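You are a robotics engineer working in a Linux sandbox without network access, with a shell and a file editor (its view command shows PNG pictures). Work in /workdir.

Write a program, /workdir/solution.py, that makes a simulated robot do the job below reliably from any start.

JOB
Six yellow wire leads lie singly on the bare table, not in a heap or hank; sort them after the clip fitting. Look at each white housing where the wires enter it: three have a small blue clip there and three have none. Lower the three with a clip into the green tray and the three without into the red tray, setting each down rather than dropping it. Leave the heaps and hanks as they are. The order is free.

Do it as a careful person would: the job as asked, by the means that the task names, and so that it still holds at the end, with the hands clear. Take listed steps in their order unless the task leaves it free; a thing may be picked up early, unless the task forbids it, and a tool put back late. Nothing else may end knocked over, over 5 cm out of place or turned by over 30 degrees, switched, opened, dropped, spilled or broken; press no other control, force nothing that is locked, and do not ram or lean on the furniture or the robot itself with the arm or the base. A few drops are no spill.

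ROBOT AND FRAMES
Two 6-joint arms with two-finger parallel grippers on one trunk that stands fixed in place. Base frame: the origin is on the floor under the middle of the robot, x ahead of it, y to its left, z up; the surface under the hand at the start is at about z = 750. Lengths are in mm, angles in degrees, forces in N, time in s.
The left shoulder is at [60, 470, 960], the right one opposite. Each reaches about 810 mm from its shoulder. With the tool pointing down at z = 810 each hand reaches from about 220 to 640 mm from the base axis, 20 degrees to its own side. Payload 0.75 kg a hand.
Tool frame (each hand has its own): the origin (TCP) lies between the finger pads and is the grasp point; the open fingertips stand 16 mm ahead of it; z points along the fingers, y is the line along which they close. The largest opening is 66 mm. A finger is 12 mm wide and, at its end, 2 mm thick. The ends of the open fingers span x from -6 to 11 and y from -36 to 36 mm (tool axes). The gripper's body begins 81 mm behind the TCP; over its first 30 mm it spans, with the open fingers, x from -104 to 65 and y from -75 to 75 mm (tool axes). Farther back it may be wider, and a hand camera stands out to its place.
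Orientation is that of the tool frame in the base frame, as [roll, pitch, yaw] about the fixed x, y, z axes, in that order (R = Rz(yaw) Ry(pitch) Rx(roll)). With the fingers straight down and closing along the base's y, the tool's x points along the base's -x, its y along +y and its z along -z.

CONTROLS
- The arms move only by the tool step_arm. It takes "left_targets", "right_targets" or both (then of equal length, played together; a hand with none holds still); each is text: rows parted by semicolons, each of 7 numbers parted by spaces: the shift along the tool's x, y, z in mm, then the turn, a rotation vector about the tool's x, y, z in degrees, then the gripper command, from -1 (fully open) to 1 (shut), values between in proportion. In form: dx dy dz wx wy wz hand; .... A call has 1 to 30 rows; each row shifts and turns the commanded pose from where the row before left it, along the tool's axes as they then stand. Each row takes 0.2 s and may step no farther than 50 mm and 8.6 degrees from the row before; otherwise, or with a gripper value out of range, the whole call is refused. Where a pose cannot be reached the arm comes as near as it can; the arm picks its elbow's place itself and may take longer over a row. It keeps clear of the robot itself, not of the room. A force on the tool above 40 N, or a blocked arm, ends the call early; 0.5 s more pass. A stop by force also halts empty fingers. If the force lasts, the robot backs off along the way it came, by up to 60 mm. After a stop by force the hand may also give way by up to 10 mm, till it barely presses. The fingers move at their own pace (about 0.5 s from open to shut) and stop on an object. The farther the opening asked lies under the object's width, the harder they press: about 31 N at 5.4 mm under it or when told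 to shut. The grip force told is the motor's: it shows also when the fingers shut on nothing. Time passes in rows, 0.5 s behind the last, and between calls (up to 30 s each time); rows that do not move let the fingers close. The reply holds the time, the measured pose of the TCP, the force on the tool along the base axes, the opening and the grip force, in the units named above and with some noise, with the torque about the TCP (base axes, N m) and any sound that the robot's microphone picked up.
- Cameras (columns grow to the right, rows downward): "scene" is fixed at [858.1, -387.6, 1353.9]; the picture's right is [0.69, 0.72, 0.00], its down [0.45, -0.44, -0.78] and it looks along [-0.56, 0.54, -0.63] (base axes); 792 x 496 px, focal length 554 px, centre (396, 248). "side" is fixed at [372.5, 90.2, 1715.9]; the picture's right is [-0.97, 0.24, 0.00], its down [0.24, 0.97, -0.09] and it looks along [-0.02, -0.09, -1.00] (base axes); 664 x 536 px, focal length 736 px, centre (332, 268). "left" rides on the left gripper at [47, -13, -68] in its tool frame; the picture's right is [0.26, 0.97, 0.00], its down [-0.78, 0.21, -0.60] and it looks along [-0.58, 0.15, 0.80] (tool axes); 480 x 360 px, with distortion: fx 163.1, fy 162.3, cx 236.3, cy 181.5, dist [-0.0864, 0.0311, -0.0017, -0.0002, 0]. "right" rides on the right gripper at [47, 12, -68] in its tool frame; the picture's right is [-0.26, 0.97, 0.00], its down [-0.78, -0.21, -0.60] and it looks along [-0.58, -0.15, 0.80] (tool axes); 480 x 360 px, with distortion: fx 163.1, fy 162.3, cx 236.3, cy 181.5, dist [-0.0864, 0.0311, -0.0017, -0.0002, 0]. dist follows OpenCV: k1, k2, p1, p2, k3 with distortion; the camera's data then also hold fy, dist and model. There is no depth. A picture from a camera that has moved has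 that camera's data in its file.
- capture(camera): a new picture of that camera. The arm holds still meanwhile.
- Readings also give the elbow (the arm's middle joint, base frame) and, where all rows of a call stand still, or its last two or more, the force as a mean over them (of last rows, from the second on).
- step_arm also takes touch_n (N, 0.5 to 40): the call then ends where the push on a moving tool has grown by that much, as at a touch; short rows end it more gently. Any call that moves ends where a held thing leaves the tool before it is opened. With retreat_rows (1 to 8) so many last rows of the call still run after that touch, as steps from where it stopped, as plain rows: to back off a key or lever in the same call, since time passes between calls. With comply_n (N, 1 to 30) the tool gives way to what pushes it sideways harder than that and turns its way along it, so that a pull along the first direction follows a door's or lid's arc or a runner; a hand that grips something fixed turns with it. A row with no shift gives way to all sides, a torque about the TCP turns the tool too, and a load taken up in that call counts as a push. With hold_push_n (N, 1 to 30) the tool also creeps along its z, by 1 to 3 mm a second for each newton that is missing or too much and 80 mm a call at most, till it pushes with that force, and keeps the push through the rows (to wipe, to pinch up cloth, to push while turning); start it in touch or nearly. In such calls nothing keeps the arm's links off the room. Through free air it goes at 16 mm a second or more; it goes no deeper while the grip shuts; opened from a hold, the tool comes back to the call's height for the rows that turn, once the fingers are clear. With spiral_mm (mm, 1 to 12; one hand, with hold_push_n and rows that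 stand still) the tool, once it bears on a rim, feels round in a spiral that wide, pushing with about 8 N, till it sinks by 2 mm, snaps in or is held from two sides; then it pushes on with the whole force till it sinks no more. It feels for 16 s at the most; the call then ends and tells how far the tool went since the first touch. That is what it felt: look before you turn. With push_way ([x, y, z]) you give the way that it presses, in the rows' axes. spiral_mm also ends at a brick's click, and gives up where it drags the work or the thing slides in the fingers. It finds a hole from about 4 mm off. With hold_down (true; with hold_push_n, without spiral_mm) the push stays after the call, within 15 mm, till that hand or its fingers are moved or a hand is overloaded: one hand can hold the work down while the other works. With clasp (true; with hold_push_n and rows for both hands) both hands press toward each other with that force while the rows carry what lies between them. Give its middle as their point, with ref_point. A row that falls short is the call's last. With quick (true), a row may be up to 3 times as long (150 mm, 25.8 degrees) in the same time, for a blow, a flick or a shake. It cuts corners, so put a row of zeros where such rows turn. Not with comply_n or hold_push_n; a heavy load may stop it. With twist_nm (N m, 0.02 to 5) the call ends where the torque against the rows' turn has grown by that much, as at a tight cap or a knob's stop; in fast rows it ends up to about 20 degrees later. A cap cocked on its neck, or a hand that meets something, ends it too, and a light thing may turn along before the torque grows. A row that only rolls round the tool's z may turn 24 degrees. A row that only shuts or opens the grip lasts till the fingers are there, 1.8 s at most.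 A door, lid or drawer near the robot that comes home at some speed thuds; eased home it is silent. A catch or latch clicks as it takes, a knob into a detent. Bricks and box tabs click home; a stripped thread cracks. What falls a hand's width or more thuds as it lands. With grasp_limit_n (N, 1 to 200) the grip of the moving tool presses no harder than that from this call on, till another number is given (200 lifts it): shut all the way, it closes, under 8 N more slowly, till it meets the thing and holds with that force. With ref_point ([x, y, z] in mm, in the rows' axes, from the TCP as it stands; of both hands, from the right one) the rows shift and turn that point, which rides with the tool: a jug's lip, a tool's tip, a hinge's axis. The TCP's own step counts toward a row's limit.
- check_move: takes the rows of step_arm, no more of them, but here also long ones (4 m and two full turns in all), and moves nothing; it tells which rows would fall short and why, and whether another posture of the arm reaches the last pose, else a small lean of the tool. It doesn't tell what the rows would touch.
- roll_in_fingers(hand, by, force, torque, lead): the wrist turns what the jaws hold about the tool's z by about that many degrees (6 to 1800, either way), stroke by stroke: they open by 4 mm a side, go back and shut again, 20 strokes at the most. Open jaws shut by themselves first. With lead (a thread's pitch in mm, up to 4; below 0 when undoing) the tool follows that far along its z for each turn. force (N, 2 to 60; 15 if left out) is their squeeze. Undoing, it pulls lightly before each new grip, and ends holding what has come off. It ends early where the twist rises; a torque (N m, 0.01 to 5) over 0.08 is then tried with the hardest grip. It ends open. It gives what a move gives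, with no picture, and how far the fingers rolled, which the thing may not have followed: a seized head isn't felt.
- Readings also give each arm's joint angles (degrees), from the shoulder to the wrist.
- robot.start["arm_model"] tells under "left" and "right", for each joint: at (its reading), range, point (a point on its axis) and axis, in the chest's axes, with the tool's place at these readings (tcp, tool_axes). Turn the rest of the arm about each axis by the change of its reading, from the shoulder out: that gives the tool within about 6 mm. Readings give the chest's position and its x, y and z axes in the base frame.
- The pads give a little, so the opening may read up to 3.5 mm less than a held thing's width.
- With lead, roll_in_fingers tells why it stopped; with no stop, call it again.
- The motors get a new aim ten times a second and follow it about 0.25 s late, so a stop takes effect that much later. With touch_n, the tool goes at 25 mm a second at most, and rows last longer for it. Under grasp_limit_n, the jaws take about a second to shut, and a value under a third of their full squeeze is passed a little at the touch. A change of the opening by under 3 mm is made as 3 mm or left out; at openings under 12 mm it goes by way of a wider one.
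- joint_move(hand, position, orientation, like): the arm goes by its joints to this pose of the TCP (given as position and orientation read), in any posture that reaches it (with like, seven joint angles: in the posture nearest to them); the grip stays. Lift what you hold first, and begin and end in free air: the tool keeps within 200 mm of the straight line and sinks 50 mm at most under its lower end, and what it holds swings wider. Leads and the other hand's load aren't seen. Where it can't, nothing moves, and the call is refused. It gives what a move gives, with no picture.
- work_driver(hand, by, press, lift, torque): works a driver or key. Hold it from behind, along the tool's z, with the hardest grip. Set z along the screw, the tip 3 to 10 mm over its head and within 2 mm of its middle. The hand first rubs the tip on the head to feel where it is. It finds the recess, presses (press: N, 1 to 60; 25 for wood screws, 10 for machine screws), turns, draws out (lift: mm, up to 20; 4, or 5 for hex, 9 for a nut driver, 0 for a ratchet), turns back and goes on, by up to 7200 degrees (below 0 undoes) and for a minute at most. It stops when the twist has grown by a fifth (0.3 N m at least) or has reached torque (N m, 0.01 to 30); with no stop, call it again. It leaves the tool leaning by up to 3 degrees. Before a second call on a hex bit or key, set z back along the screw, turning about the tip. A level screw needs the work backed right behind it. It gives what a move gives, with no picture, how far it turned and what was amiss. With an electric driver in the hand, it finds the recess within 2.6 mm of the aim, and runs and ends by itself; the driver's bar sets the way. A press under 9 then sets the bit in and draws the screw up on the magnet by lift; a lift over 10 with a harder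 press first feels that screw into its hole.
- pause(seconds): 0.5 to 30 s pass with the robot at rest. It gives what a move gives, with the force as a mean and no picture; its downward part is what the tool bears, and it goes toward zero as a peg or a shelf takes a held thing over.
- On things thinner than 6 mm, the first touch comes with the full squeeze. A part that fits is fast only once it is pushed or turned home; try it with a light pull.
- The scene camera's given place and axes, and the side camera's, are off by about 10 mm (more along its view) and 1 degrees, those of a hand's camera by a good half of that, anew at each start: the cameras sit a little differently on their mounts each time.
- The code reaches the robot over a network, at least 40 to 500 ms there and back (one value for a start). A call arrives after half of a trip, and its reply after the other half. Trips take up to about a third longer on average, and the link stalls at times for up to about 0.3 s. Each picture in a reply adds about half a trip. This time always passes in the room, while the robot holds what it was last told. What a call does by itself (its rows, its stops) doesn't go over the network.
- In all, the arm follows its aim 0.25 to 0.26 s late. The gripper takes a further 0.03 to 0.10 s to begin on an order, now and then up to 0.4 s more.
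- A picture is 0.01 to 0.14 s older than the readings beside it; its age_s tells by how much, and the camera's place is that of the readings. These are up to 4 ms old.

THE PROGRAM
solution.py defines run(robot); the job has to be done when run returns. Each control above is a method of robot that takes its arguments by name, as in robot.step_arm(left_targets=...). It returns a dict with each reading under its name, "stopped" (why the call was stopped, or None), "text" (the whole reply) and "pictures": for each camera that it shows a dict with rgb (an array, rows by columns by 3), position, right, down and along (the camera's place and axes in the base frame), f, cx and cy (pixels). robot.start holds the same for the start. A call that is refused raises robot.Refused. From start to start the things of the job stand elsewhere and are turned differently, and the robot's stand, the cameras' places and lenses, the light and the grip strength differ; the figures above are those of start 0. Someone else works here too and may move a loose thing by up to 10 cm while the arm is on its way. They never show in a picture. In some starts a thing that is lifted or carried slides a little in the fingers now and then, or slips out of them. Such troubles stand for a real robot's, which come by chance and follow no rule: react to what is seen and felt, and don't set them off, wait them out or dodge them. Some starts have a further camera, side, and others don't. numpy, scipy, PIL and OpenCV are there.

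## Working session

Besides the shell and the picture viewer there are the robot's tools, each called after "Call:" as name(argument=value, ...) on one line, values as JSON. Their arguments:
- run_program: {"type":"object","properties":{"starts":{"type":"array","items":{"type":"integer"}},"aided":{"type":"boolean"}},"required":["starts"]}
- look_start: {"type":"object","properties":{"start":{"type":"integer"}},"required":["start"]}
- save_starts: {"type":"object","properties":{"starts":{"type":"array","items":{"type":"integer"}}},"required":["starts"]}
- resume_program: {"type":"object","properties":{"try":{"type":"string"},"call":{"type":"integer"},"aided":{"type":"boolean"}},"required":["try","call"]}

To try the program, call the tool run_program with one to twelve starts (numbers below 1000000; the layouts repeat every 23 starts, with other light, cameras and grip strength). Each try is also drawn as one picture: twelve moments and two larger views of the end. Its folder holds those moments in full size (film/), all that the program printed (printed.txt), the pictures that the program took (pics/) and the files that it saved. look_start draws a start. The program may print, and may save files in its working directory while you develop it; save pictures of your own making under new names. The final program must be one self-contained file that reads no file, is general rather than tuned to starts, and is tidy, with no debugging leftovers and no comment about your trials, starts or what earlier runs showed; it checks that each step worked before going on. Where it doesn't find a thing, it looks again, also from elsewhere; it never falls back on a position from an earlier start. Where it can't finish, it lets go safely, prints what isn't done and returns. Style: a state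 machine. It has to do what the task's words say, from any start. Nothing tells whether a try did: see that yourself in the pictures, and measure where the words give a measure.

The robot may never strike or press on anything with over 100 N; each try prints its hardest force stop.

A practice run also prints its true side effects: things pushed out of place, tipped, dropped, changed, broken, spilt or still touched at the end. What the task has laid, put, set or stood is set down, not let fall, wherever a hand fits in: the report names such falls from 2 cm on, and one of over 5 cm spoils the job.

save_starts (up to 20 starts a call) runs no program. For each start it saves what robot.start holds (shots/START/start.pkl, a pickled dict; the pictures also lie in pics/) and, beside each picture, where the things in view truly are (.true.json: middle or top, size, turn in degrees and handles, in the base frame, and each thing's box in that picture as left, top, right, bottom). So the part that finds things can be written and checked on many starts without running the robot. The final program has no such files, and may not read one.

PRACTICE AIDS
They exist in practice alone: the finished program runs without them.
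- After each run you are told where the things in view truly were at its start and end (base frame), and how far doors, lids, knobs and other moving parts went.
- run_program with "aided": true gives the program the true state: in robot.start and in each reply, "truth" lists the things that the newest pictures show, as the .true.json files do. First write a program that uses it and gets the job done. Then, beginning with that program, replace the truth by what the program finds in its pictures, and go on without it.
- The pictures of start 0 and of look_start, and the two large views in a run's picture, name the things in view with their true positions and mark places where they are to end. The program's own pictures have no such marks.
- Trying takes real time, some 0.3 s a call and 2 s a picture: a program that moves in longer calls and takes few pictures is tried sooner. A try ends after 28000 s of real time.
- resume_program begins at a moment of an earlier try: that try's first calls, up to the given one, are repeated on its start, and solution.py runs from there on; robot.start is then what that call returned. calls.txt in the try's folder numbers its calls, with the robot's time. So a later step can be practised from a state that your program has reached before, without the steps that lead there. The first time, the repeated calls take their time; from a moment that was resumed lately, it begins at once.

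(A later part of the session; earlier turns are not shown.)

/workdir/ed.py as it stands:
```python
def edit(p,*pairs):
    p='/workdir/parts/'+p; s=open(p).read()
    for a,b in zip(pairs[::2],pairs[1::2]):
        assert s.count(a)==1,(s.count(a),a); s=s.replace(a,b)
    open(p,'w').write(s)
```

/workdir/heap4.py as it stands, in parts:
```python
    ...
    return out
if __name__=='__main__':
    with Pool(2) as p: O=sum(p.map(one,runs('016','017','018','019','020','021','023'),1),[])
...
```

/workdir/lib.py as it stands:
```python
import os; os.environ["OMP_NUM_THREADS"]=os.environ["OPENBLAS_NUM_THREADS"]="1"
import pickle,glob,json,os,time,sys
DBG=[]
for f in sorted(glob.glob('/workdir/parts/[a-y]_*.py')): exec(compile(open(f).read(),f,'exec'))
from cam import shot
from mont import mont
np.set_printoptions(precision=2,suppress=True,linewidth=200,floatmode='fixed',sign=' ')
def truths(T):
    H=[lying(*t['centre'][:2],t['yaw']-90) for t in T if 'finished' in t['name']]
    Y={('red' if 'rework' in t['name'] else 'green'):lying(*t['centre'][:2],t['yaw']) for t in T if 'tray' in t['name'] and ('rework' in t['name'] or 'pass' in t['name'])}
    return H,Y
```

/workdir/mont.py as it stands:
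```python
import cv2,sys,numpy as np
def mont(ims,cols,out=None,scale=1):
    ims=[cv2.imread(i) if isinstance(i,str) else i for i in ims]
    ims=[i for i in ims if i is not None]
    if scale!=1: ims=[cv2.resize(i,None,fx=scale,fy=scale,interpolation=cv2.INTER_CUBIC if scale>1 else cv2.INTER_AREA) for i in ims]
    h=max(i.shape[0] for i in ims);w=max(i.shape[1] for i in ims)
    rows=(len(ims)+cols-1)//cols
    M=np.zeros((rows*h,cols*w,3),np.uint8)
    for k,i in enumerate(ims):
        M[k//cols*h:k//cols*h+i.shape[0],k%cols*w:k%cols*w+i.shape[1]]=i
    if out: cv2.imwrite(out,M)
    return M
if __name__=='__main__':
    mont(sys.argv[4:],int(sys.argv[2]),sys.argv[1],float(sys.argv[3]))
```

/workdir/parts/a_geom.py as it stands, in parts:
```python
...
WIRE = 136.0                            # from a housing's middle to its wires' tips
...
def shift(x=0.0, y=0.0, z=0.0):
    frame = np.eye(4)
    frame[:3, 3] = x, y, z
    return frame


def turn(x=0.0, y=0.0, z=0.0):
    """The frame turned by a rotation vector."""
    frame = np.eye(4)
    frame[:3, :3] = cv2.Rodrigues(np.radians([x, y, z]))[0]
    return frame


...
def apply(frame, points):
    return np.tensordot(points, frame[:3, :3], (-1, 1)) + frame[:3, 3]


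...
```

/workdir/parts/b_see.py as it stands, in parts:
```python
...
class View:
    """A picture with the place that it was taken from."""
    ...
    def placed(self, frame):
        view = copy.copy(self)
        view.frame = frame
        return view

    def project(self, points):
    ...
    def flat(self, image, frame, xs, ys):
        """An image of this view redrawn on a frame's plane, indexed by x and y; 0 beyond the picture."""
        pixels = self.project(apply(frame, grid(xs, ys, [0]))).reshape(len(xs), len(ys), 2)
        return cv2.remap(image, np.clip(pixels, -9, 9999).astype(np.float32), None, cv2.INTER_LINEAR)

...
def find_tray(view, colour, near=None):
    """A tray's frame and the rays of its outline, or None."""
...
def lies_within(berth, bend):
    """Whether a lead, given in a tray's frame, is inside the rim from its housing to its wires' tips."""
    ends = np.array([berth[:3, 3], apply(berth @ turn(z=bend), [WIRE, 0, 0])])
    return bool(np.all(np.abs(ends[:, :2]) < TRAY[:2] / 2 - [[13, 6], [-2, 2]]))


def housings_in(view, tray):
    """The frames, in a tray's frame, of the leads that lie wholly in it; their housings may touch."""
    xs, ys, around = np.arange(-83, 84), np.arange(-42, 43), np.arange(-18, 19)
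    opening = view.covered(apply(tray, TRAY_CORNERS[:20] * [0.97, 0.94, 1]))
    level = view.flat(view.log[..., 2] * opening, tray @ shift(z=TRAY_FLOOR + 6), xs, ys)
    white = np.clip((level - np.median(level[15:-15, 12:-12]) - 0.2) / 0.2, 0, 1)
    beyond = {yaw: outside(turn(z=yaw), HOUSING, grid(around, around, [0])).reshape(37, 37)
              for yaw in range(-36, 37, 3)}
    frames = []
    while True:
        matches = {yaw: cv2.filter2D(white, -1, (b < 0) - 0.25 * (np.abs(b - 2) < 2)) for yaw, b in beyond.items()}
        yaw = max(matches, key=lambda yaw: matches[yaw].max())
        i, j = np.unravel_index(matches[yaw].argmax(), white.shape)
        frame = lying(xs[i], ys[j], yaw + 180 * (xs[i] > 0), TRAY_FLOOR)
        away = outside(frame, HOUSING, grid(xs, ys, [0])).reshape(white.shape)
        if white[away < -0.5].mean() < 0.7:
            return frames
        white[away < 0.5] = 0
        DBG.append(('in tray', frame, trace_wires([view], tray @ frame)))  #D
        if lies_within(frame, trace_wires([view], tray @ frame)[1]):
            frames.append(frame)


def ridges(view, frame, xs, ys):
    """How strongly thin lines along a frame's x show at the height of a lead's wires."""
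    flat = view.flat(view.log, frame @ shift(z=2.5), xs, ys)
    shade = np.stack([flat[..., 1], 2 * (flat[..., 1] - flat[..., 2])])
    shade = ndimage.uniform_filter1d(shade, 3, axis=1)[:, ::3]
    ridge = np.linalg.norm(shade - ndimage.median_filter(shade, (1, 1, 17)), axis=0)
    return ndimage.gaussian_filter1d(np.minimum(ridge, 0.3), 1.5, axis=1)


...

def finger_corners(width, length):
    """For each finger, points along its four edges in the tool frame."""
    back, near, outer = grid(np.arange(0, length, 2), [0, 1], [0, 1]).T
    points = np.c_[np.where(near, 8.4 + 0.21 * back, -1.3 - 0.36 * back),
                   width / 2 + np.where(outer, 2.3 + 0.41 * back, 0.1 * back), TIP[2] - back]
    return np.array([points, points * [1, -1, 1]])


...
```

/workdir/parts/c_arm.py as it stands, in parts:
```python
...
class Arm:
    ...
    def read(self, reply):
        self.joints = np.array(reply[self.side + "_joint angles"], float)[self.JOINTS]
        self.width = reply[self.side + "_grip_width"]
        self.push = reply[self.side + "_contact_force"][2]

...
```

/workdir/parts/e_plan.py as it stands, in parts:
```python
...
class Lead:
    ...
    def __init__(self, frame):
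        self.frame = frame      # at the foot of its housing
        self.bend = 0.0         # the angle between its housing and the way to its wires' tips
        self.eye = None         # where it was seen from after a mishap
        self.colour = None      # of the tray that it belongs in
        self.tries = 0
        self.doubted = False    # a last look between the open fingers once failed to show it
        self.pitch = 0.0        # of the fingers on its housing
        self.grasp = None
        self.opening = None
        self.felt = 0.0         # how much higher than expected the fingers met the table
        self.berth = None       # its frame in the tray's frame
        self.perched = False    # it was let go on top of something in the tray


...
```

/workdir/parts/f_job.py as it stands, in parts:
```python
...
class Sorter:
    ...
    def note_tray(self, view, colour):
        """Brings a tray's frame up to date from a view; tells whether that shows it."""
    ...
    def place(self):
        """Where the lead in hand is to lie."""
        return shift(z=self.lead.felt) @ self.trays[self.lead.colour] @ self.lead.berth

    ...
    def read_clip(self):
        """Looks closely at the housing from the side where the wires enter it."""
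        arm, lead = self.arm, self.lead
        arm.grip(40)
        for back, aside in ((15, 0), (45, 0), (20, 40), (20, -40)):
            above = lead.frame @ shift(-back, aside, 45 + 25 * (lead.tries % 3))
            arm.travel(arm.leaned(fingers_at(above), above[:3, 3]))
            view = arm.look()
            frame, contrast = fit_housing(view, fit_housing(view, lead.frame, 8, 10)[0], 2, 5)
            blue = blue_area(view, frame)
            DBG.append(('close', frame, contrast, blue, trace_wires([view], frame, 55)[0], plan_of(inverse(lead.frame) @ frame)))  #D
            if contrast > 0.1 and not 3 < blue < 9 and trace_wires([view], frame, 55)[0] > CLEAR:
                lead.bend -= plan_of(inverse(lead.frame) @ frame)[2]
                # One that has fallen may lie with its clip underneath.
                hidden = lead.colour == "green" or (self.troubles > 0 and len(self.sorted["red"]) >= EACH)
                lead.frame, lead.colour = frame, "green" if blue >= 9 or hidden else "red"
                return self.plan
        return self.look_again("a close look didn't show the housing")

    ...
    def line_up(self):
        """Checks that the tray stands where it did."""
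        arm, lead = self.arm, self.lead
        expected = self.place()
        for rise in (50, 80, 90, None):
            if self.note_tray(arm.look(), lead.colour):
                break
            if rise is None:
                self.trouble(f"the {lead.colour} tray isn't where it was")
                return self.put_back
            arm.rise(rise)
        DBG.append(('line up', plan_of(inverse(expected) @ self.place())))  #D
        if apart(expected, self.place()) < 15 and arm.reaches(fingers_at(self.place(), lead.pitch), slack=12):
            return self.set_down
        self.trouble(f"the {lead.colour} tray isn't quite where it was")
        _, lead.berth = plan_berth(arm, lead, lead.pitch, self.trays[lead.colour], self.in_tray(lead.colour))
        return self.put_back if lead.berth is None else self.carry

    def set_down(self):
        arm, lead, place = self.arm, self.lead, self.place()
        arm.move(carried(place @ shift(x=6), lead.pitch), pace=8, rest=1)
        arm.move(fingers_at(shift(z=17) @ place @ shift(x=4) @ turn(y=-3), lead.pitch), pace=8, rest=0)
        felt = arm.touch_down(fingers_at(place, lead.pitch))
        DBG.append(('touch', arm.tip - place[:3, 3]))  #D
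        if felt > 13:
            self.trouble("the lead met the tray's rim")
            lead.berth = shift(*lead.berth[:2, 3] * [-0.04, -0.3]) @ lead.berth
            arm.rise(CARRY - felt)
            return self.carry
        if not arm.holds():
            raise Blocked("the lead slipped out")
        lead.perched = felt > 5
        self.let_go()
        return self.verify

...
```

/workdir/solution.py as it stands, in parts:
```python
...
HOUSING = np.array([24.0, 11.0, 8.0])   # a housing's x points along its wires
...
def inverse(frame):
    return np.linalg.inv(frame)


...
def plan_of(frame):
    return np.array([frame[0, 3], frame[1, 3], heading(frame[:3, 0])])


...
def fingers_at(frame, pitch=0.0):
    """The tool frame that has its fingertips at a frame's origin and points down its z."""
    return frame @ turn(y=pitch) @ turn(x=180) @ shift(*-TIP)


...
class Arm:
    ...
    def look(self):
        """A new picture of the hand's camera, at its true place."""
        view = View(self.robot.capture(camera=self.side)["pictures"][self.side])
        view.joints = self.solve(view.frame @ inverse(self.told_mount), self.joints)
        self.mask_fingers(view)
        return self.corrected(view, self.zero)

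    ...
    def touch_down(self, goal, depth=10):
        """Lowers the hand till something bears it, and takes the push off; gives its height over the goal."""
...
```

View /workdir/v/m.png

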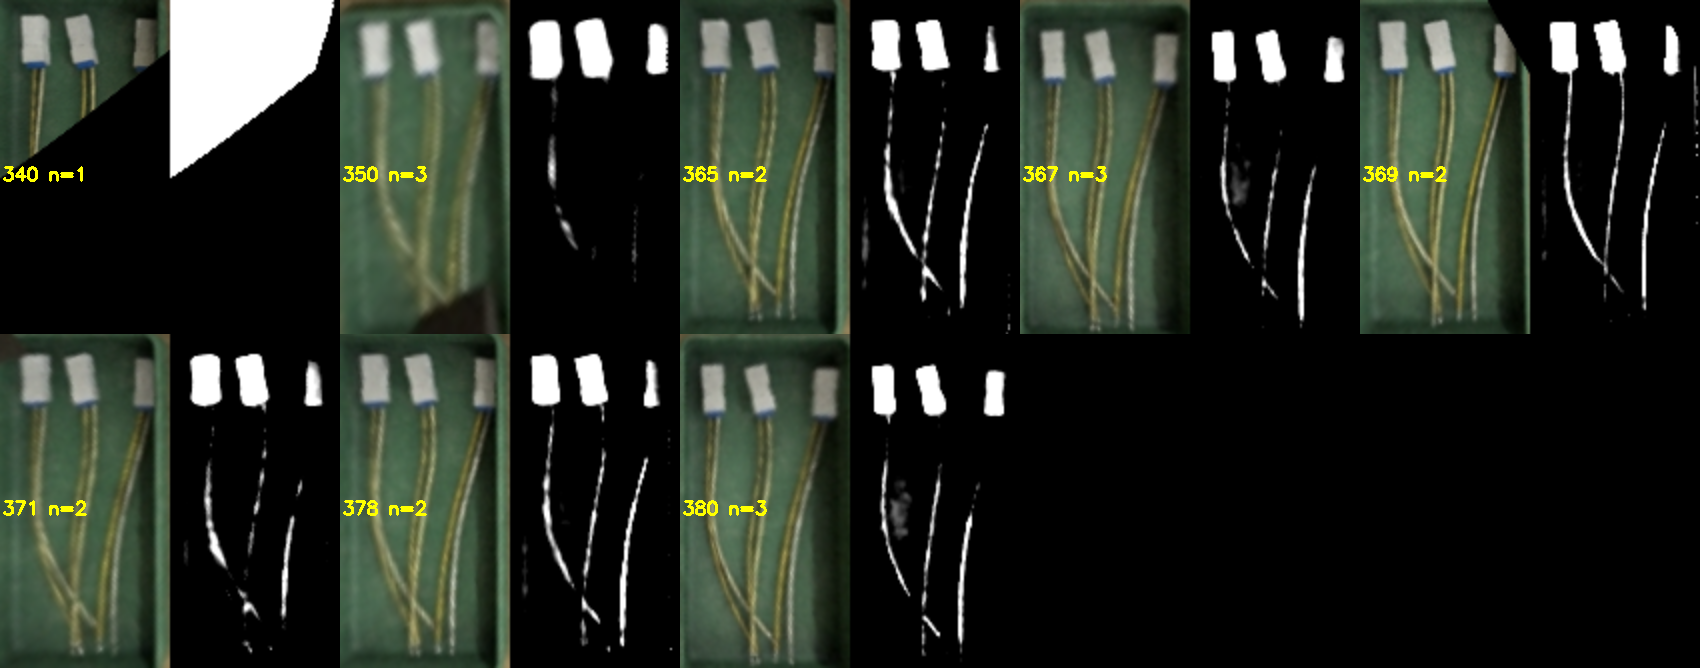

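```bash
cd /workdir && cat > t35.py <<'E'
from lib import *
from multiprocessing import Pool
def job(d):
    out=[]
    for side,c in(('left','green'),('right','red')):
        for f in sorted(glob.glob(f'{d}/pics/*_{side}.png'))[6:]:
            j=json.load(open(f[:-4]+'.json'))
            if j['position'][2]<960: continue
            j['rgb']=cv2.imread(f)[...,::-1]; v=View(j)
            t=find_tray(v,c,v.frame)
            if t is None: continue
            p=v.project(t[0][:3,3])
            if not(130<p[0]<350 and 50<p[1]<150): continue
            out.append((f,t[0]))
    return out
if __name__=='__main__':
    ds=[d for p in('021','022','025','029','030') for d in sorted(glob.glob(f'runs/{p}_*'))]
    R=sum(Pool(2).map(job,ds),[]); print(len(R)); pickle.dump(R,open('trayviews.pkl','wb'))
E
time python3 t35.py
cat > t36.py <<'E'
from lib import *
import inspect
from multiprocessing import Pool
src=open('parts/b_see.py').read(); src=src[src.index('def housings_in'):src.index('def ridges')]
new=src.replace('def housings_in','def new_in').replace("    white = np.clip((level - np.median(level[15:-15, 12:-12]) - 0.2) / 0.2, 0, 1)\n",
"""    lit = np.median(level[15:-15, 12:-12])
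    floor = np.clip(np.median(level, axis=0), lit - 0.25, lit)
    white = np.clip((level - floor - 0.2) / 0.2, 0, 1)
""")
exec(new)
def job(a):
    f,t=a; j=json.load(open(f[:-4]+'.json')); j['rgb']=cv2.imread(f)[...,::-1]; v=View(j)
    DBG.clear(); a=len(housings_in(v,t)); a0=len(DBG); DBG.clear(); b=len(new_in(v,t)); b0=len(DBG)
    if a!=b or b!=b0 or b>3:
        im=v.flat(v.rgb,t@shift(z=10),np.arange(-100,100,.6),np.arange(-52,52,.6)).astype(np.uint8)[...,::-1].copy()
        cv2.putText(im,f.split('start')[1].replace('/pics','')[:8],(2,14),0,.5,(0,255,255),1); cv2.putText(im,f'{a}/{a0} {b}/{b0}',(2,180),0,.6,(0,255,255),2)
        print(f,[np.r_[e[1][:2,3],apply(e[1]@turn(z=e[2][1]),[WIRE,0,0])[:2]] for e in DBG if not lies_within(e[1],e[2][1])])
        return im
if __name__=='__main__':
    ims=[i for i in Pool(2).map(job,pickle.load(open('trayviews.pkl','rb'))) if i is not None]
    print(len(ims)); mont(ims,9,'v/m.png',1)
E
time python3 t36.py
```

```text
453
runs/022_start101/pics/120_right.png [array([ -55.00,  -17.00,   44.97, -109.21])]
runs/022_start103/pics/020_left.png [array([-11.00,   4.00, 111.79, -54.46]), array([-33.00,  10.00,  99.61,  40.16]), array([-42.00,  18.00,  89.78,  51.62])]
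runs/022_start108/pics/376_left.png [array([-66.00, -17.00,  67.48, -43.05])]
runs/022_start108/pics/378_left.png [array([-63.00, -16.00,  70.09, -43.99])]
runs/022_start108/pics/385_left.png []
runs/022_start108/pics/415_left.png [array([-65.00, -17.00,  68.48, -43.05])]
runs/022_start108/pics/417_left.png [array([-61.00, -17.00,  72.85, -41.10])]
runs/022_start109/pics/019_left.png [array([-24.00,   6.00,  95.85, -58.28]), array([-50.00,   3.00,  77.11, -45.35]), array([-47.00,  14.00,  76.57, -42.80])]
runs/022_start110/pics/019_left.png [array([-38.00,   9.00,  97.07,  24.84]), array([ -9.00,  10.00, 127.00,  11.12])]
runs/022_start110/pics/273_left.png []
runs/029_start112/pics/315_left.png []
runs/029_start112/pics/334_left.png []
runs/029_start112/pics/365_left.png []
runs/029_start112/pics/371_left.png []
runs/029_start112/pics/378_left.png []
runs/029_start113/pics/019_left.png [array([-64.00,   6.00,  61.02, -47.55]), array([-12.00,  10.00,  84.78, -85.55]), array([-39.00,   6.00,  96.90,  11.12]), array([-43.00,  17.00,  92.95,  13.35])]
runs/029_start131/pics/019_left.png [array([-22.00,   7.00, 102.31, -48.16]), array([-47.00,   7.00,  82.93,  47.18]), array([-40.00,  18.00,  92.22,  49.84])]
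runs/030_start112/pics/265_left.png []
runs/030_start120/pics/273_left.png [array([ 58.00, -21.00, -76.16, -43.30])]
runs/030_start120/pics/286_left.png [array([ 48.00,   2.00, -87.97,   4.94]), array([ 46.00, -17.00, -85.59, -51.36]), array([ 80.00, -38.00, -51.32, -73.36]), array([ 83.00,   5.00, -49.61,  35.16]), array([ 82.00,  -8.00, -50.61,  22.16]), array([ 82.00, -23.00, -50.61, -53.16])]
runs/022_start105/pics/019_left.png [array([ 31.00, -11.00, -99.73, -48.50])]
runs/022_start108/pics/286_left.png [array([-66.00, -16.00,  67.48, -42.05])]
runs/025_start108/pics/236_left.png [array([-64.00, -21.00,  70.39, -41.87])]
runs/025_start108/pics/125_right.png [array([-61.00,  19.00,  72.85,  43.10])]
runs/025_start108/pics/127_right.png [array([-62.00,  14.00,  71.24,  41.25])]
runs/025_start108/pics/291_right.png [array([-63.00,  16.00,  69.79,  45.38])]
runs/025_start109/pics/019_left.png [array([-23.00,   6.00,  96.85, -58.28]), array([-49.00,   3.00,  77.44, -47.09]), array([-45.00,  14.00,  78.57, -42.80])]
runs/029_start112/pics/266_left.png []
runs/029_start112/pics/268_left.png []
runs/029_start112/pics/277_left.png []
runs/029_start112/pics/296_left.png []
runs/029_start117/pics/019_left.png [array([ -4.00,  19.00, 130.16,  -3.30])]
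runs/029_start117/pics/194_left.png [array([-62.00, -26.00,  73.10, -41.66])]
runs/029_start118/pics/081_right.png [array([ 79.00,  39.00, -41.13, 102.76])]
runs/029_start118/pics/159_right.png [array([ 83.00,  42.00, -53.00,  42.17])]
runs/029_start120/pics/233_left.png [array([ 48.00, -20.00, -87.97, -17.21])]
runs/029_start120/pics/275_left.png [array([ 59.00, -20.00, -74.48, -46.03])]
runs/029_start120/pics/120_right.png [array([-64.00, -29.00,  70.28, -50.56])]
runs/029_start120/pics/291_right.png []
39
real	0m56.412s
user	1m37.740s
sys	0m2.936s

real	1m7.397s
user	2m7.494s
sys	0m1.779s
```

View /workdir/v/m.png

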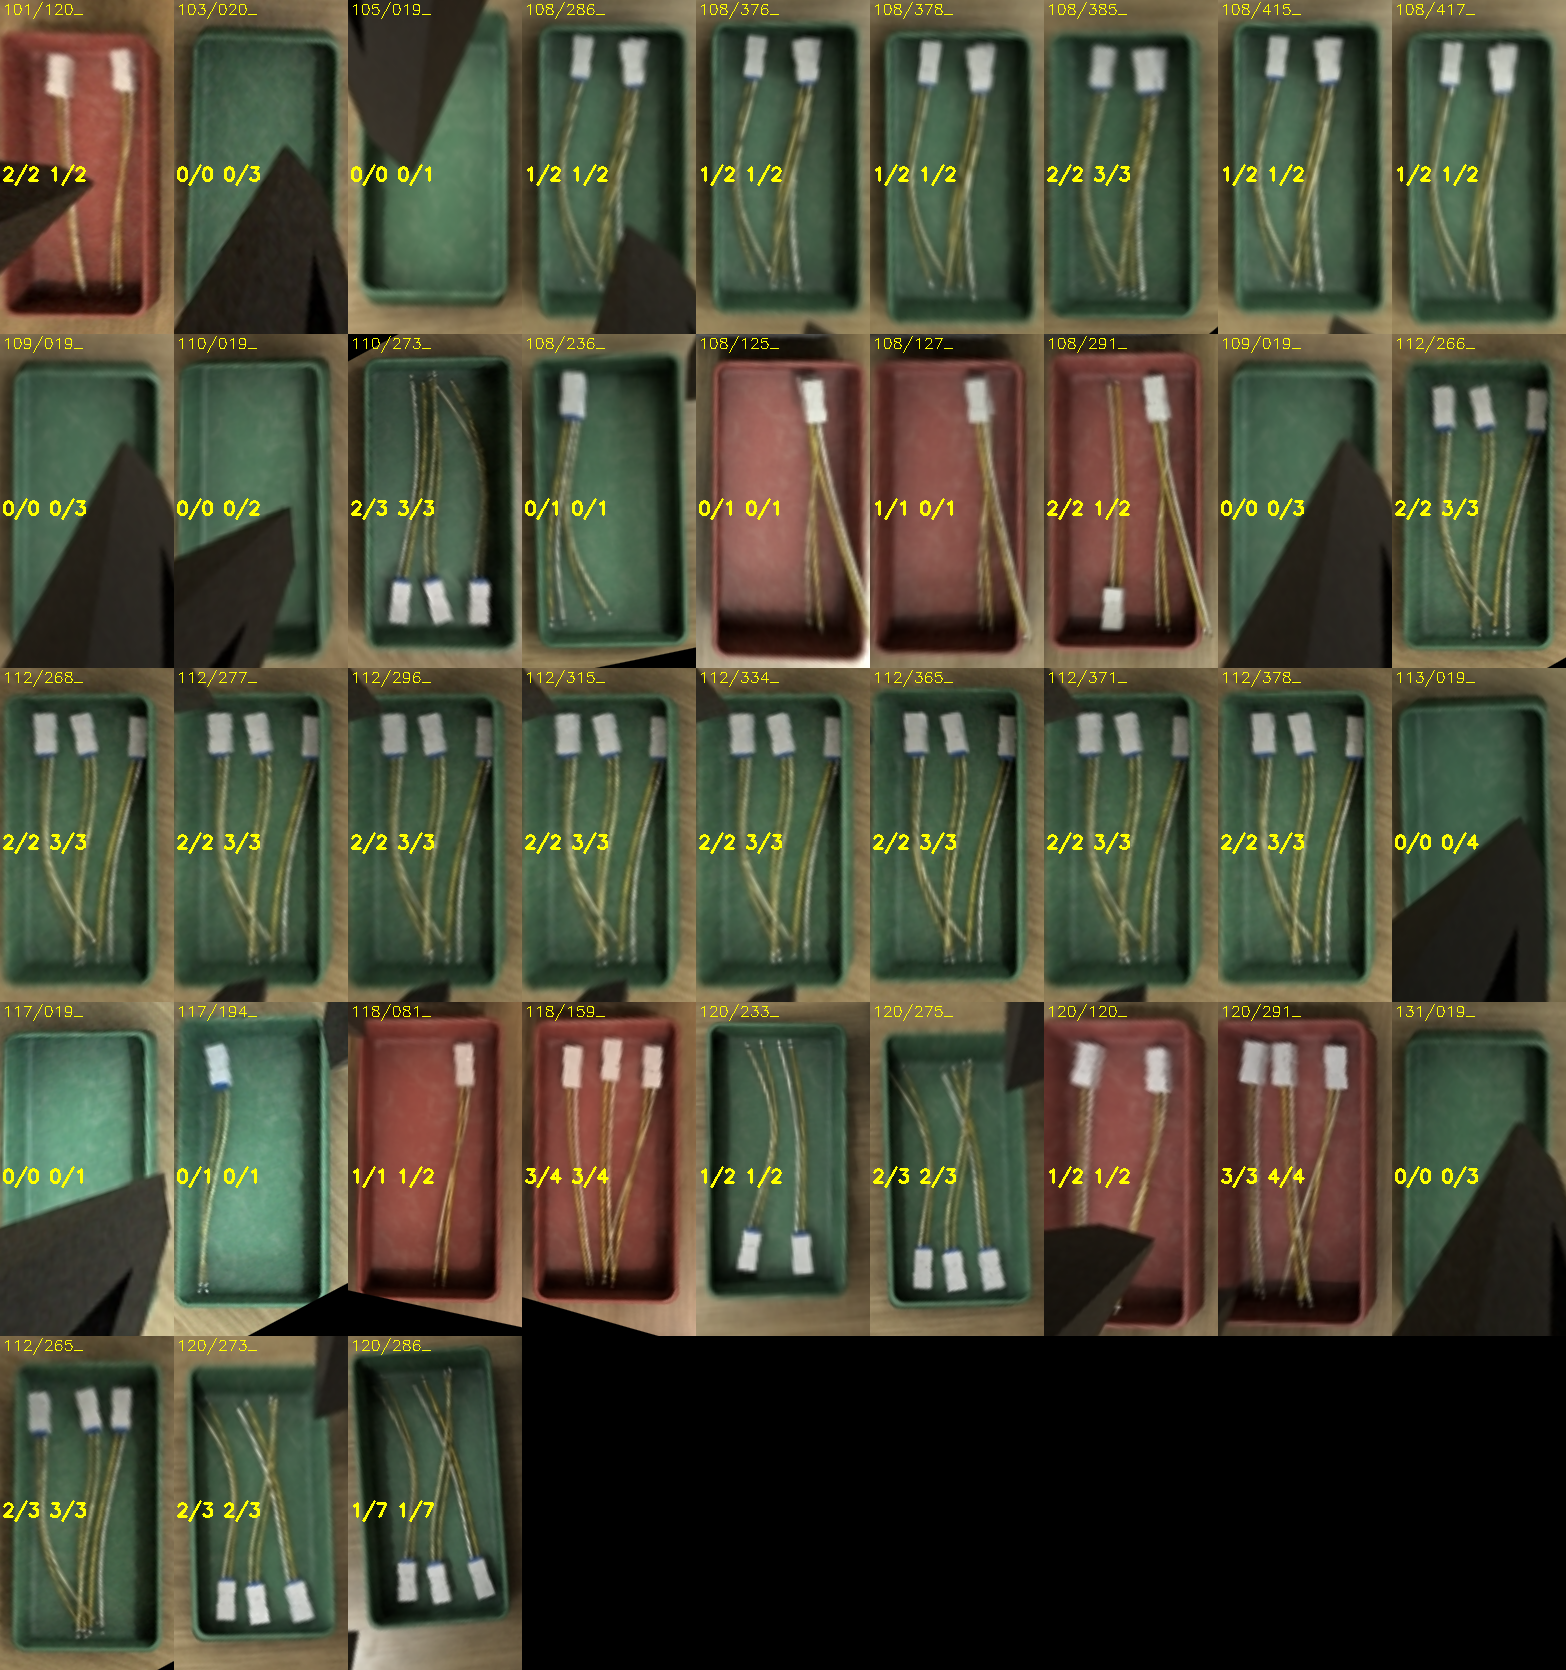

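```bash
cd /workdir && sed -i 's/floor = np.clip(np.median(level, axis=0), lit - 0.25, lit)/floor = lit - 0.2 * (np.percentile(level, 70, axis=0) < lit - 0.2)/' t36.py && python3 t36.py
```

```text
runs/022_start100/pics/268_right.png [array([-65.00, -30.00,  68.95, -53.53])]
runs/022_start108/pics/376_left.png [array([-66.00, -17.00,  67.48, -43.05])]
runs/022_start108/pics/378_left.png [array([-63.00, -16.00,  70.09, -43.99])]
runs/022_start108/pics/415_left.png [array([-65.00, -17.00,  68.48, -43.05])]
runs/022_start108/pics/417_left.png [array([-61.00, -17.00,  72.85, -41.10])]
runs/022_start110/pics/273_left.png []
runs/029_start112/pics/315_left.png []
runs/029_start112/pics/334_left.png []
runs/029_start112/pics/371_left.png []
runs/029_start112/pics/378_left.png []
runs/030_start112/pics/265_left.png [array([-54.00, -28.00,  81.34, -41.35])]
runs/030_start120/pics/273_left.png [array([ 58.00, -21.00, -76.16, -43.30])]
runs/030_start120/pics/286_left.png [array([ 48.00,   2.00, -87.97,   4.94]), array([ 46.00, -17.00, -85.59, -51.36]), array([ 81.00, -39.00, -54.70, -48.05]), array([ 83.00,  -3.00, -51.01, -26.18]), array([ 83.00, -24.00, -47.85,  13.06])]
runs/022_start107/pics/198_left.png [array([ 83.00,  42.00, -52.70,  51.05])]
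runs/022_start108/pics/286_left.png [array([-66.00, -16.00,  67.48, -42.05])]
runs/025_start108/pics/236_left.png [array([-64.00, -21.00,  70.39, -41.87])]
runs/025_start108/pics/125_right.png [array([-60.00,  19.00,  73.85,  43.10])]
runs/029_start112/pics/266_left.png []
runs/029_start112/pics/268_left.png []
runs/029_start112/pics/277_left.png []
runs/029_start112/pics/296_left.png []
runs/029_start117/pics/194_left.png [array([-62.00, -25.00,  72.92, -42.14])]
runs/029_start118/pics/081_right.png [array([ 79.00,  39.00, -41.13, 102.76])]
runs/029_start118/pics/159_right.png [array([ 83.00,  42.00, -53.00,  42.17])]
runs/029_start120/pics/233_left.png [array([ 48.00, -20.00, -87.97, -17.21])]
runs/029_start120/pics/275_left.png [array([ 59.00, -20.00, -74.48, -46.03])]
runs/029_start120/pics/120_right.png [array([-63.00, -29.00,  70.59, -54.47])]
runs/029_start120/pics/291_right.png []
28
```

View /workdir/v/m.png

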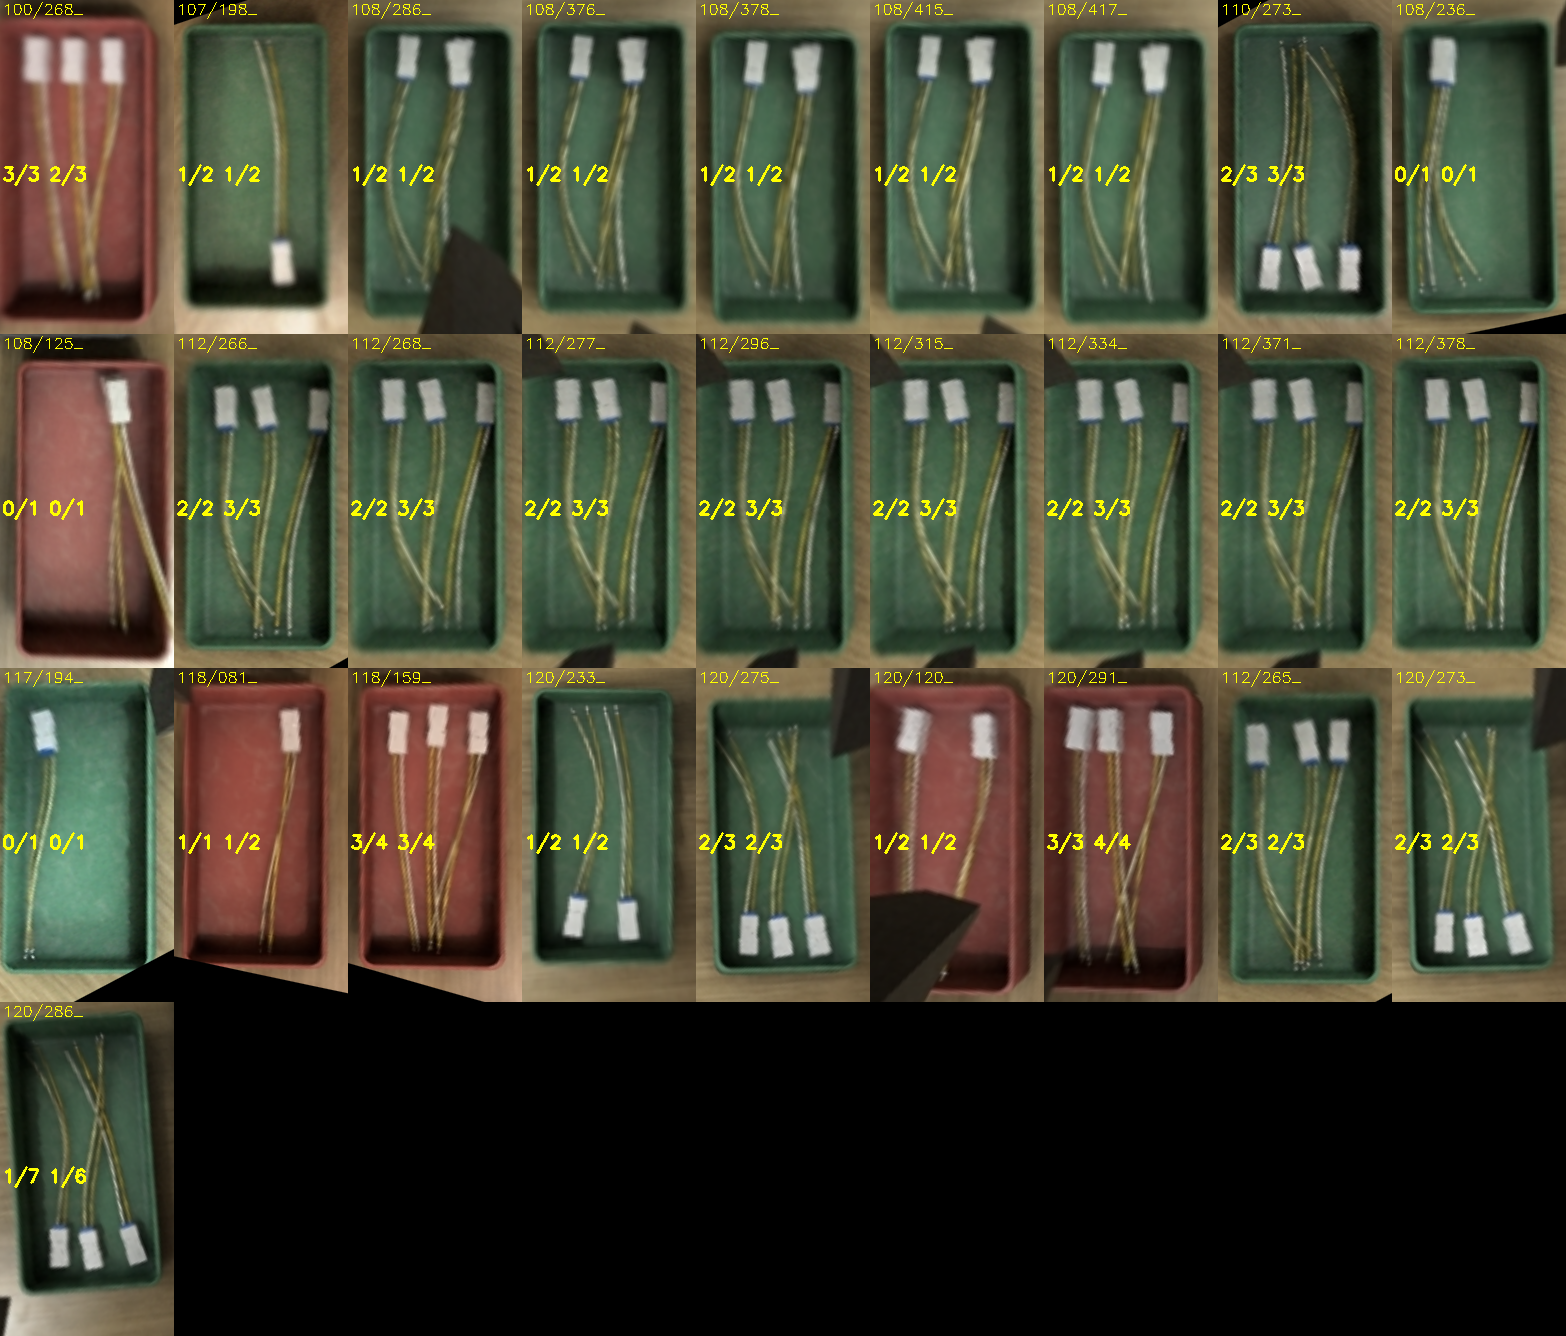

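```bash
cd /workdir && python3 - <<'E'
from ed import edit
edit('b_see.py',
"""    white = np.clip((level - np.median(level[15:-15, 12:-12]) - 0.2) / 0.2, 0, 1)
""",
"""    level -= np.median(level[15:-15, 12:-12]) + 0.2
    shaded = np.percentile(level, 70, axis=0) < -0.4   # the strips in a side wall's shadow
    white = np.clip(level / 0.2 + shaded, 0, 1)
""",
"[[13, 6], [-2, 2]]", "[[13, 6], [-2, -1.5]]",
'''def finger_corners(width, length):''',
'''def overhang(view, frame):
    """How far a held housing lies ahead of a frame, judged by its two ends."""
    xs = np.arange(-20, 20.1, 0.5)
    profile = view.flat(view.log, frame @ shift(z=HOUSING[2]), xs, np.arange(-3, 3.1, 0.5)).mean(1)
    profile -= 0.7 * profile.mean(1, keepdims=True)   # shadows count less than colours
    edges = np.linalg.norm(ndimage.gaussian_filter1d(profile, 1.5, axis=0, order=1), axis=1)
    length = int(2 * HOUSING[0])
    return xs[np.argmax(edges[length:] * edges[:-length])] + HOUSING[0] / 2


def finger_corners(width, length):''')
edit('e_plan.py',
"""        self.berth = None       # its""",
"""        self.overhang = 0.0     # how far its housing lies ahead of the fingers that hold it
        self.berth = None       # its""")
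edit('f_job.py',
'''        """Checks that the tray stands where it did."""''',
'''        """Checks that the tray stands where it did, and how the housing sits in the fingers."""''',
"""            if self.note_tray(arm.look(), lead.colour):
                break
""",
"""            view = arm.look()
            if self.note_tray(view, lead.colour):
                break
""",
"""        DBG.append(('line up', plan_of(inverse(expected) @ self.place())))  #D
""",
"""        lead.overhang = overhang(view.placed(arm.mount), inverse(fingers_at(np.eye(4), lead.pitch)))
        DBG.append(('line up', plan_of(inverse(expected) @ self.place()), lead.overhang))  #D
""",
"""    def set_down(self):
""",
'''    def set_down(self):
        """Lowers the housing past the rim, draws it up to the end wall so that the wires fit in, and lets go."""
''',
"""arm.touch_down(fingers_at(place, lead.pitch))
        DBG""",
"""arm.touch_down(fingers_at(place @ shift(x=-np.clip(lead.overhang, 1, 6)), lead.pitch))
        DBG""")
E
./build.sh final && cp solution.py final_v3.py && diff final_v2.py final_v3.py; awk 'length>120' solution.py; ./build.sh
cat > t37.py <<'E'
from lib import *
S=pickle.load(open('held.pkl','rb'))
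print(np.array([overhang(View(s['pic']).placed(s['mount']),inverse(fingers_at(np.eye(4),s['plan'][2]))) for s in S[:25]]))
for f,t in pickle.load(open('trayviews.pkl','rb')):
    if '029_start112' in f and 'left' in f:
        j=json.load(open(f[:-4]+'.json')); j['rgb']=cv2.imread(f)[...,::-1]; print(len(housings_in(View(j),t)),end=' ')
E
python3 t37.py
```

```text
1321 solution.py
375c375
<     return bool(np.all(np.abs(ends[:, :2]) < TRAY[:2] / 2 - [[13, 6], [-2, 2]]))
---
>     return bool(np.all(np.abs(ends[:, :2]) < TRAY[:2] / 2 - [[13, 6], [-2, -1.5]]))
383c383,385
<     white = np.clip((level - np.median(level[15:-15, 12:-12]) - 0.2) / 0.2, 0, 1)
---
>     level -= np.median(level[15:-15, 12:-12]) + 0.2
>     shaded = np.percentile(level, 70, axis=0) < -0.4   # the strips in a side wall's shadow
>     white = np.clip(level / 0.2 + shaded, 0, 1)
448a451,460
> def overhang(view, frame):
>     """How far a held housing lies ahead of a frame, judged by its two ends."""
>     xs = np.arange(-20, 20.1, 0.5)
>     profile = view.flat(view.log, frame @ shift(z=HOUSING[2]), xs, np.arange(-3, 3.1, 0.5)).mean(1)
>     profile -= 0.7 * profile.mean(1, keepdims=True)   # shadows count less than colours
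>     edges = np.linalg.norm(ndimage.gaussian_filter1d(profile, 1.5, axis=0, order=1), axis=1)
>     length = int(2 * HOUSING[0])
>     return xs[np.argmax(edges[length:] * edges[:-length])] + HOUSING[0] / 2
> 
> 
775a788
>         self.overhang = 0.0     # how far its housing lies ahead of the fingers that hold it
1134c1147
<         """Checks that the tray stands where it did."""
---
>         """Checks that the tray stands where it did, and how the housing sits in the fingers."""
1138c1151,1152
<             if self.note_tray(arm.look(), lead.colour):
---
>             view = arm.look()
>             if self.note_tray(view, lead.colour):
1143a1158
>         lead.overhang = overhang(view.placed(arm.mount), inverse(fingers_at(np.eye(4), lead.pitch)))
1150a1166
>         """Lowers the housing past the rim, draws it up to the end wall so that the wires fit in, and lets go."""
1154c1170
<         felt = arm.touch_down(fingers_at(place, lead.pitch))
---
>         felt = arm.touch_down(fingers_at(place @ shift(x=-np.clip(lead.overhang, 1, 6)), lead.pitch))
1352 solution.py
[ 2.00  3.50  1.50  2.50  1.00  0.50  3.50  4.00  2.50  2.50  1.00 -0.50 -0.50  3.00  1.50  4.50  1.50  2.50  0.50  0.50  2.00  1.00  2.00 -0.50  4.50]
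0 1 2 3 3 3 3 3 3 3 2 3 3 3 2 3 3 3 2 3 2 3 3 3 3 
```

Call:
run_program(starts=[119,120,108,115], aided=true)

```text
start 119: the program ran to its end; ended at 405 s after 238 calls; force stops 0; side effects: none; picture: runs/031_start119/film.png
truly, at the start (base frame, mm): finished wire lead middle [350.0, 132.0, 754.0], turned 0.0 degrees; pass tray middle [481.0, 141.0, 763.0], turned 169.0 degrees; finished wire lead middle [350.0, -88.0, 754.0], turned 0.0 degrees; rework tray middle [420.0, -61.0, 763.0], turned -97.0 degrees; finished wire lead middle [290.0, 132.0, 754.0], turned 0.0 degrees; finished wire lead middle [290.0, -88.0, 754.0], turned 0.0 degrees; finished wire lead middle [230.0, 132.0, 754.0], turned 0.0 degrees; finished wire lead middle [230.0, -88.0, 754.0], turned 0.0 degrees; flexible wire lead middle [525.0, 310.0, 783.0], turned 122.0 degrees; flexible wire lead middle [551.0, 310.0, 775.0], turned 135.0 degrees; banded lead hank middle [561.0, 342.0, 769.0], turned -90.0 degrees; checker power switch middle [538.0, 3.0, 791.0], turned to -12.0 degrees (shut -12.0, open 12.0); parts scale tare button middle [439.0, -314.0, 769.0], slid to -0.0 (shut 0.0, open 2.0); checker test key middle [538.0, -35.0, 794.0], slid to -0.0 (shut 0.0, open 3.0); parts scale middle [525.0, -259.0, 759.0], turned -90.0 degrees; clip checker middle [565.0, -35.0, 778.0], turned -90.0 degrees
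truly, at the end (base frame, mm): finished wire lead middle [423.0, 154.0, 758.0], turned 90.0 degrees; pass tray middle [482.0, 142.0, 763.0], turned 169.0 degrees; finished wire lead middle [407.0, -127.0, 758.0], turned 174.0 degrees; rework tray middle [415.0, -64.0, 763.0], turned -97.0 degrees; finished wire lead middle [418.0, 133.0, 758.0], turned 78.0 degrees; finished wire lead middle [427.0, -129.0, 758.0], turned 173.0 degrees; finished wire lead middle [426.0, 183.0, 758.0], turned 71.0 degrees; finished wire lead middle [387.0, -124.0, 758.0], turned 178.0 degrees; parts scale tare button middle [439.0, -314.0, 769.0], slid to -0.0 (shut 0.0, open 2.0); flexible wire lead middle [525.0, 310.0, 783.0], turned 122.0 degrees; banded lead hank middle [561.0, 342.0, 769.0], turned -90.0 degrees; flexible wire lead middle [551.0, 310.0, 775.0], turned 135.0 degrees; parts scale middle [525.0, -259.0, 759.0], turned -90.0 degrees; retainer clip middle [549.0, 486.0, 765.0], turned -82.0 degrees; retainer clip middle [561.0, 473.0, 761.0], turned -169.0 degrees; retainer clip middle [564.0, 463.0, 756.0], turned -124.0 degrees
truly, parts that move: checker power switch turns from -12 (shut) to 12 (open) degrees: -12 at the start, -12 to -12 on the way, -12 at the end; parts scale tare button slides from 0 (shut) to 2 (open) mm: -0 at the start, -0 to -0 on the way, -0 at the end; checker test key slides from 0 (shut) to 3 (open) mm: -0 at the start, -0 to -0 on the way, -0 at the end
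Done: three leads with a clip lie in the green tray, three without in the red one.

start 120: the program ran to its end; ended at 413 s after 242 calls; force stops 0; side effects: none; picture: runs/031_start120/film.png
truly, at the start (base frame, mm): finished wire lead middle [450.0, 182.0, 754.0], turned 0.0 degrees; pass tray middle [598.0, 155.0, 763.0], turned 177.0 degrees; finished wire lead middle [450.0, -38.0, 754.0], turned 0.0 degrees; rework tray middle [538.0, -4.0, 763.0], turned -86.0 degrees; finished wire lead middle [390.0, 182.0, 754.0], turned 0.0 degrees; finished wire lead middle [390.0, -38.0, 754.0], turned 0.0 degrees; finished wire lead middle [330.0, 182.0, 754.0], turned 0.0 degrees; finished wire lead middle [330.0, -38.0, 754.0], turned 0.0 degrees; retainer clip middle [330.0, 172.0, 755.0], turned 0.0 degrees; parts scale tare button middle [539.0, -264.0, 769.0], slid to -0.0 (shut 0.0, open 2.0); checker test key middle [638.0, 15.0, 794.0], slid to -0.0 (shut 0.0, open 3.0); checker power switch middle [638.0, 53.0, 791.0], turned to -12.0 degrees (shut -12.0, open 12.0); parts scale middle [625.0, -209.0, 759.0], turned -90.0 degrees; clip checker middle [665.0, 15.0, 778.0], turned -90.0 degrees
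truly, at the end (base frame, mm): finished wire lead middle [539.0, 159.0, 758.0], turned 95.0 degrees; pass tray middle [599.0, 154.0, 763.0], turned 177.0 degrees; finished wire lead middle [542.0, -67.0, 758.0], turned -173.0 degrees; rework tray middle [529.0, -5.0, 763.0], turned -86.0 degrees; finished wire lead middle [537.0, 136.0, 758.0], turned 86.0 degrees; finished wire lead middle [560.0, -67.0, 758.0], turned -178.0 degrees; finished wire lead middle [540.0, 178.0, 758.0], turned 94.0 degrees; finished wire lead middle [515.0, -67.0, 758.0], turned -174.0 degrees; parts scale tare button middle [539.0, -264.0, 769.0], slid to -0.0 (shut 0.0, open 2.0); flexible wire lead middle [625.0, 360.0, 783.0], turned 122.0 degrees; banded lead hank middle [661.0, 392.0, 769.0], turned -90.0 degrees; flexible wire lead middle [651.0, 360.0, 775.0], turned 135.0 degrees; parts scale middle [625.0, -209.0, 759.0], turned -90.0 degrees
truly, parts that move: parts scale tare button slides from 0 (shut) to 2 (open) mm: -0 at the start, -0 to -0 on the way, -0 at the end; checker test key slides from 0 (shut) to 3 (open) mm: -0 at the start, -0 to -0 on the way, -0 at the end; checker power switch turns from -12 (shut) to 12 (open) degrees: -12 at the start, -12 to -12 on the way, -12 at the end
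Done: three leads with a clip lie in the green tray, three without in the red one.

start 108: the program ran to its end; ended at 403 s after 242 calls; force stops 0; side effects: none; picture: runs/031_start108/film.png
truly, at the start (base frame, mm): finished wire lead middle [350.0, 82.0, 754.0], turned 0.0 degrees; pass tray middle [512.0, 91.0, 763.0], turned 180.0 degrees; finished wire lead middle [350.0, -138.0, 754.0], turned 0.0 degrees; rework tray middle [453.0, -127.0, 763.0], turned -90.0 degrees; finished wire lead middle [290.0, 82.0, 754.0], turned 0.0 degrees; finished wire lead middle [290.0, -138.0, 754.0], turned 0.0 degrees; finished wire lead middle [230.0, 82.0, 754.0], turned 0.0 degrees; finished wire lead middle [230.0, -138.0, 754.0], turned 0.0 degrees; flexible wire lead middle [525.0, 260.0, 783.0], turned 122.0 degrees; checker test key middle [538.0, -85.0, 794.0], slid to -0.0 (shut 0.0, open 3.0); flexible wire lead middle [551.0, 260.0, 775.0], turned 135.0 degrees; banded lead hank middle [561.0, 292.0, 769.0], turned -90.0 degrees; checker power switch middle [538.0, -47.0, 791.0], turned to -12.0 degrees (shut -12.0, open 12.0); parts scale tare button middle [439.0, -364.0, 769.0], slid to -0.0 (shut 0.0, open 2.0); clip checker middle [565.0, -85.0, 778.0], turned -90.0 degrees; parts scale middle [525.0, -309.0, 759.0], turned -90.0 degrees
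truly, at the end (base frame, mm): finished wire lead middle [442.0, 83.0, 758.0], turned 100.0 degrees; pass tray middle [507.0, 82.0, 763.0], turned 179.0 degrees; finished wire lead middle [449.0, -64.0, 761.0], turned 1.0 degrees; rework tray middle [448.0, -128.0, 763.0], turned -90.0 degrees; finished wire lead middle [444.0, 61.0, 758.0], turned 85.0 degrees; finished wire lead middle [472.0, -65.0, 758.0], turned -12.0 degrees; finished wire lead middle [443.0, 105.0, 758.0], turned 84.0 degrees; finished wire lead middle [430.0, -188.0, 762.0], turned -173.0 degrees; parts scale tare button middle [439.0, -364.0, 769.0], slid to -0.0 (shut 0.0, open 2.0); flexible wire lead middle [525.0, 260.0, 783.0], turned 122.0 degrees; banded lead hank middle [561.0, 292.0, 769.0], turned -90.0 degrees; parts scale middle [525.0, -309.0, 759.0], turned -90.0 degrees; retainer clip middle [524.0, 432.0, 752.0], turned 170.0 degrees; flexible wire lead middle [551.0, 260.0, 775.0], turned 135.0 degrees; retainer clip middle [538.0, 424.0, 760.0], turned 62.0 degrees; retainer clip middle [543.0, 428.0, 764.0], turned -26.0 degrees
truly, parts that move: checker test key slides from 0 (shut) to 3 (open) mm: -0 at the start, -0 to -0 on the way, -0 at the end; checker power switch turns from -12 (shut) to 12 (open) degrees: -12 at the start, -12 to -12 on the way, -12 at the end; parts scale tare button slides from 0 (shut) to 2 (open) mm: -0 at the start, -0 to -0 on the way, -0 at the end
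Done: three leads with a clip lie in the green tray, three without in the red one.

start 115: the program ran to its end; ended at 449 s after 238 calls; force stops 0; side effects: none; picture: runs/031_start115/film.png
truly, at the start (base frame, mm): finished wire lead middle [450.0, 132.0, 754.0], turned 0.0 degrees; pass tray middle [565.0, 148.0, 763.0], turned -95.0 degrees; finished wire lead middle [450.0, -88.0, 754.0], turned 0.0 degrees; rework tray middle [553.0, -77.0, 763.0], turned -90.0 degrees; finished wire lead middle [390.0, 132.0, 754.0], turned 0.0 degrees; finished wire lead middle [390.0, -88.0, 754.0], turned 0.0 degrees; finished wire lead middle [330.0, 132.0, 754.0], turned 0.0 degrees; finished wire lead middle [330.0, -88.0, 754.0], turned 0.0 degrees
truly, at the end (base frame, mm): finished wire lead middle [576.0, 210.0, 758.0], turned 8.0 degrees; pass tray middle [572.0, 147.0, 763.0], turned -97.0 degrees; finished wire lead middle [550.0, -139.0, 758.0], turned 175.0 degrees; rework tray middle [552.0, -76.0, 763.0], turned -90.0 degrees; finished wire lead middle [553.0, 215.0, 758.0], turned -5.0 degrees; finished wire lead middle [571.0, -139.0, 758.0], turned 178.0 degrees; finished wire lead middle [599.0, 206.0, 758.0], turned -8.0 degrees; finished wire lead middle [527.0, -137.0, 758.0], turned 180.0 degrees; parts scale tare button middle [539.0, -314.0, 769.0], slid to -0.0 (shut 0.0, open 2.0); flexible wire lead middle [625.0, 309.0, 783.0], turned 122.0 degrees; banded lead hank middle [661.0, 342.0, 769.0], turned -90.0 degrees; parts scale middle [625.0, -259.0, 759.0], turned -90.0 degrees; flexible wire lead middle [651.0, 310.0, 775.0], turned 135.0 degrees; retainer clip middle [624.0, 482.0, 752.0], turned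 170.0 degrees; retainer clip middle [633.0, 487.0, 762.0], turned -78.0 degrees; retainer clip middle [625.0, 504.0, 762.0], turned 101.0 degrees
truly, parts that move: parts scale tare button slides from 0 (shut) to 2 (open) mm: -0 at the start, -0 to -0 on the way, -0 at the end; checker power switch turns from -12 (shut) to 12 (open) degrees: -12 at the start, -12 to -12 on the way, -12 at the end; checker test key slides from 0 (shut) to 3 (open) mm: -0 at the start, -0 to -0 on the way, -0 at the end
Done: three leads with a clip lie in the green tray, three without in the red one.
```

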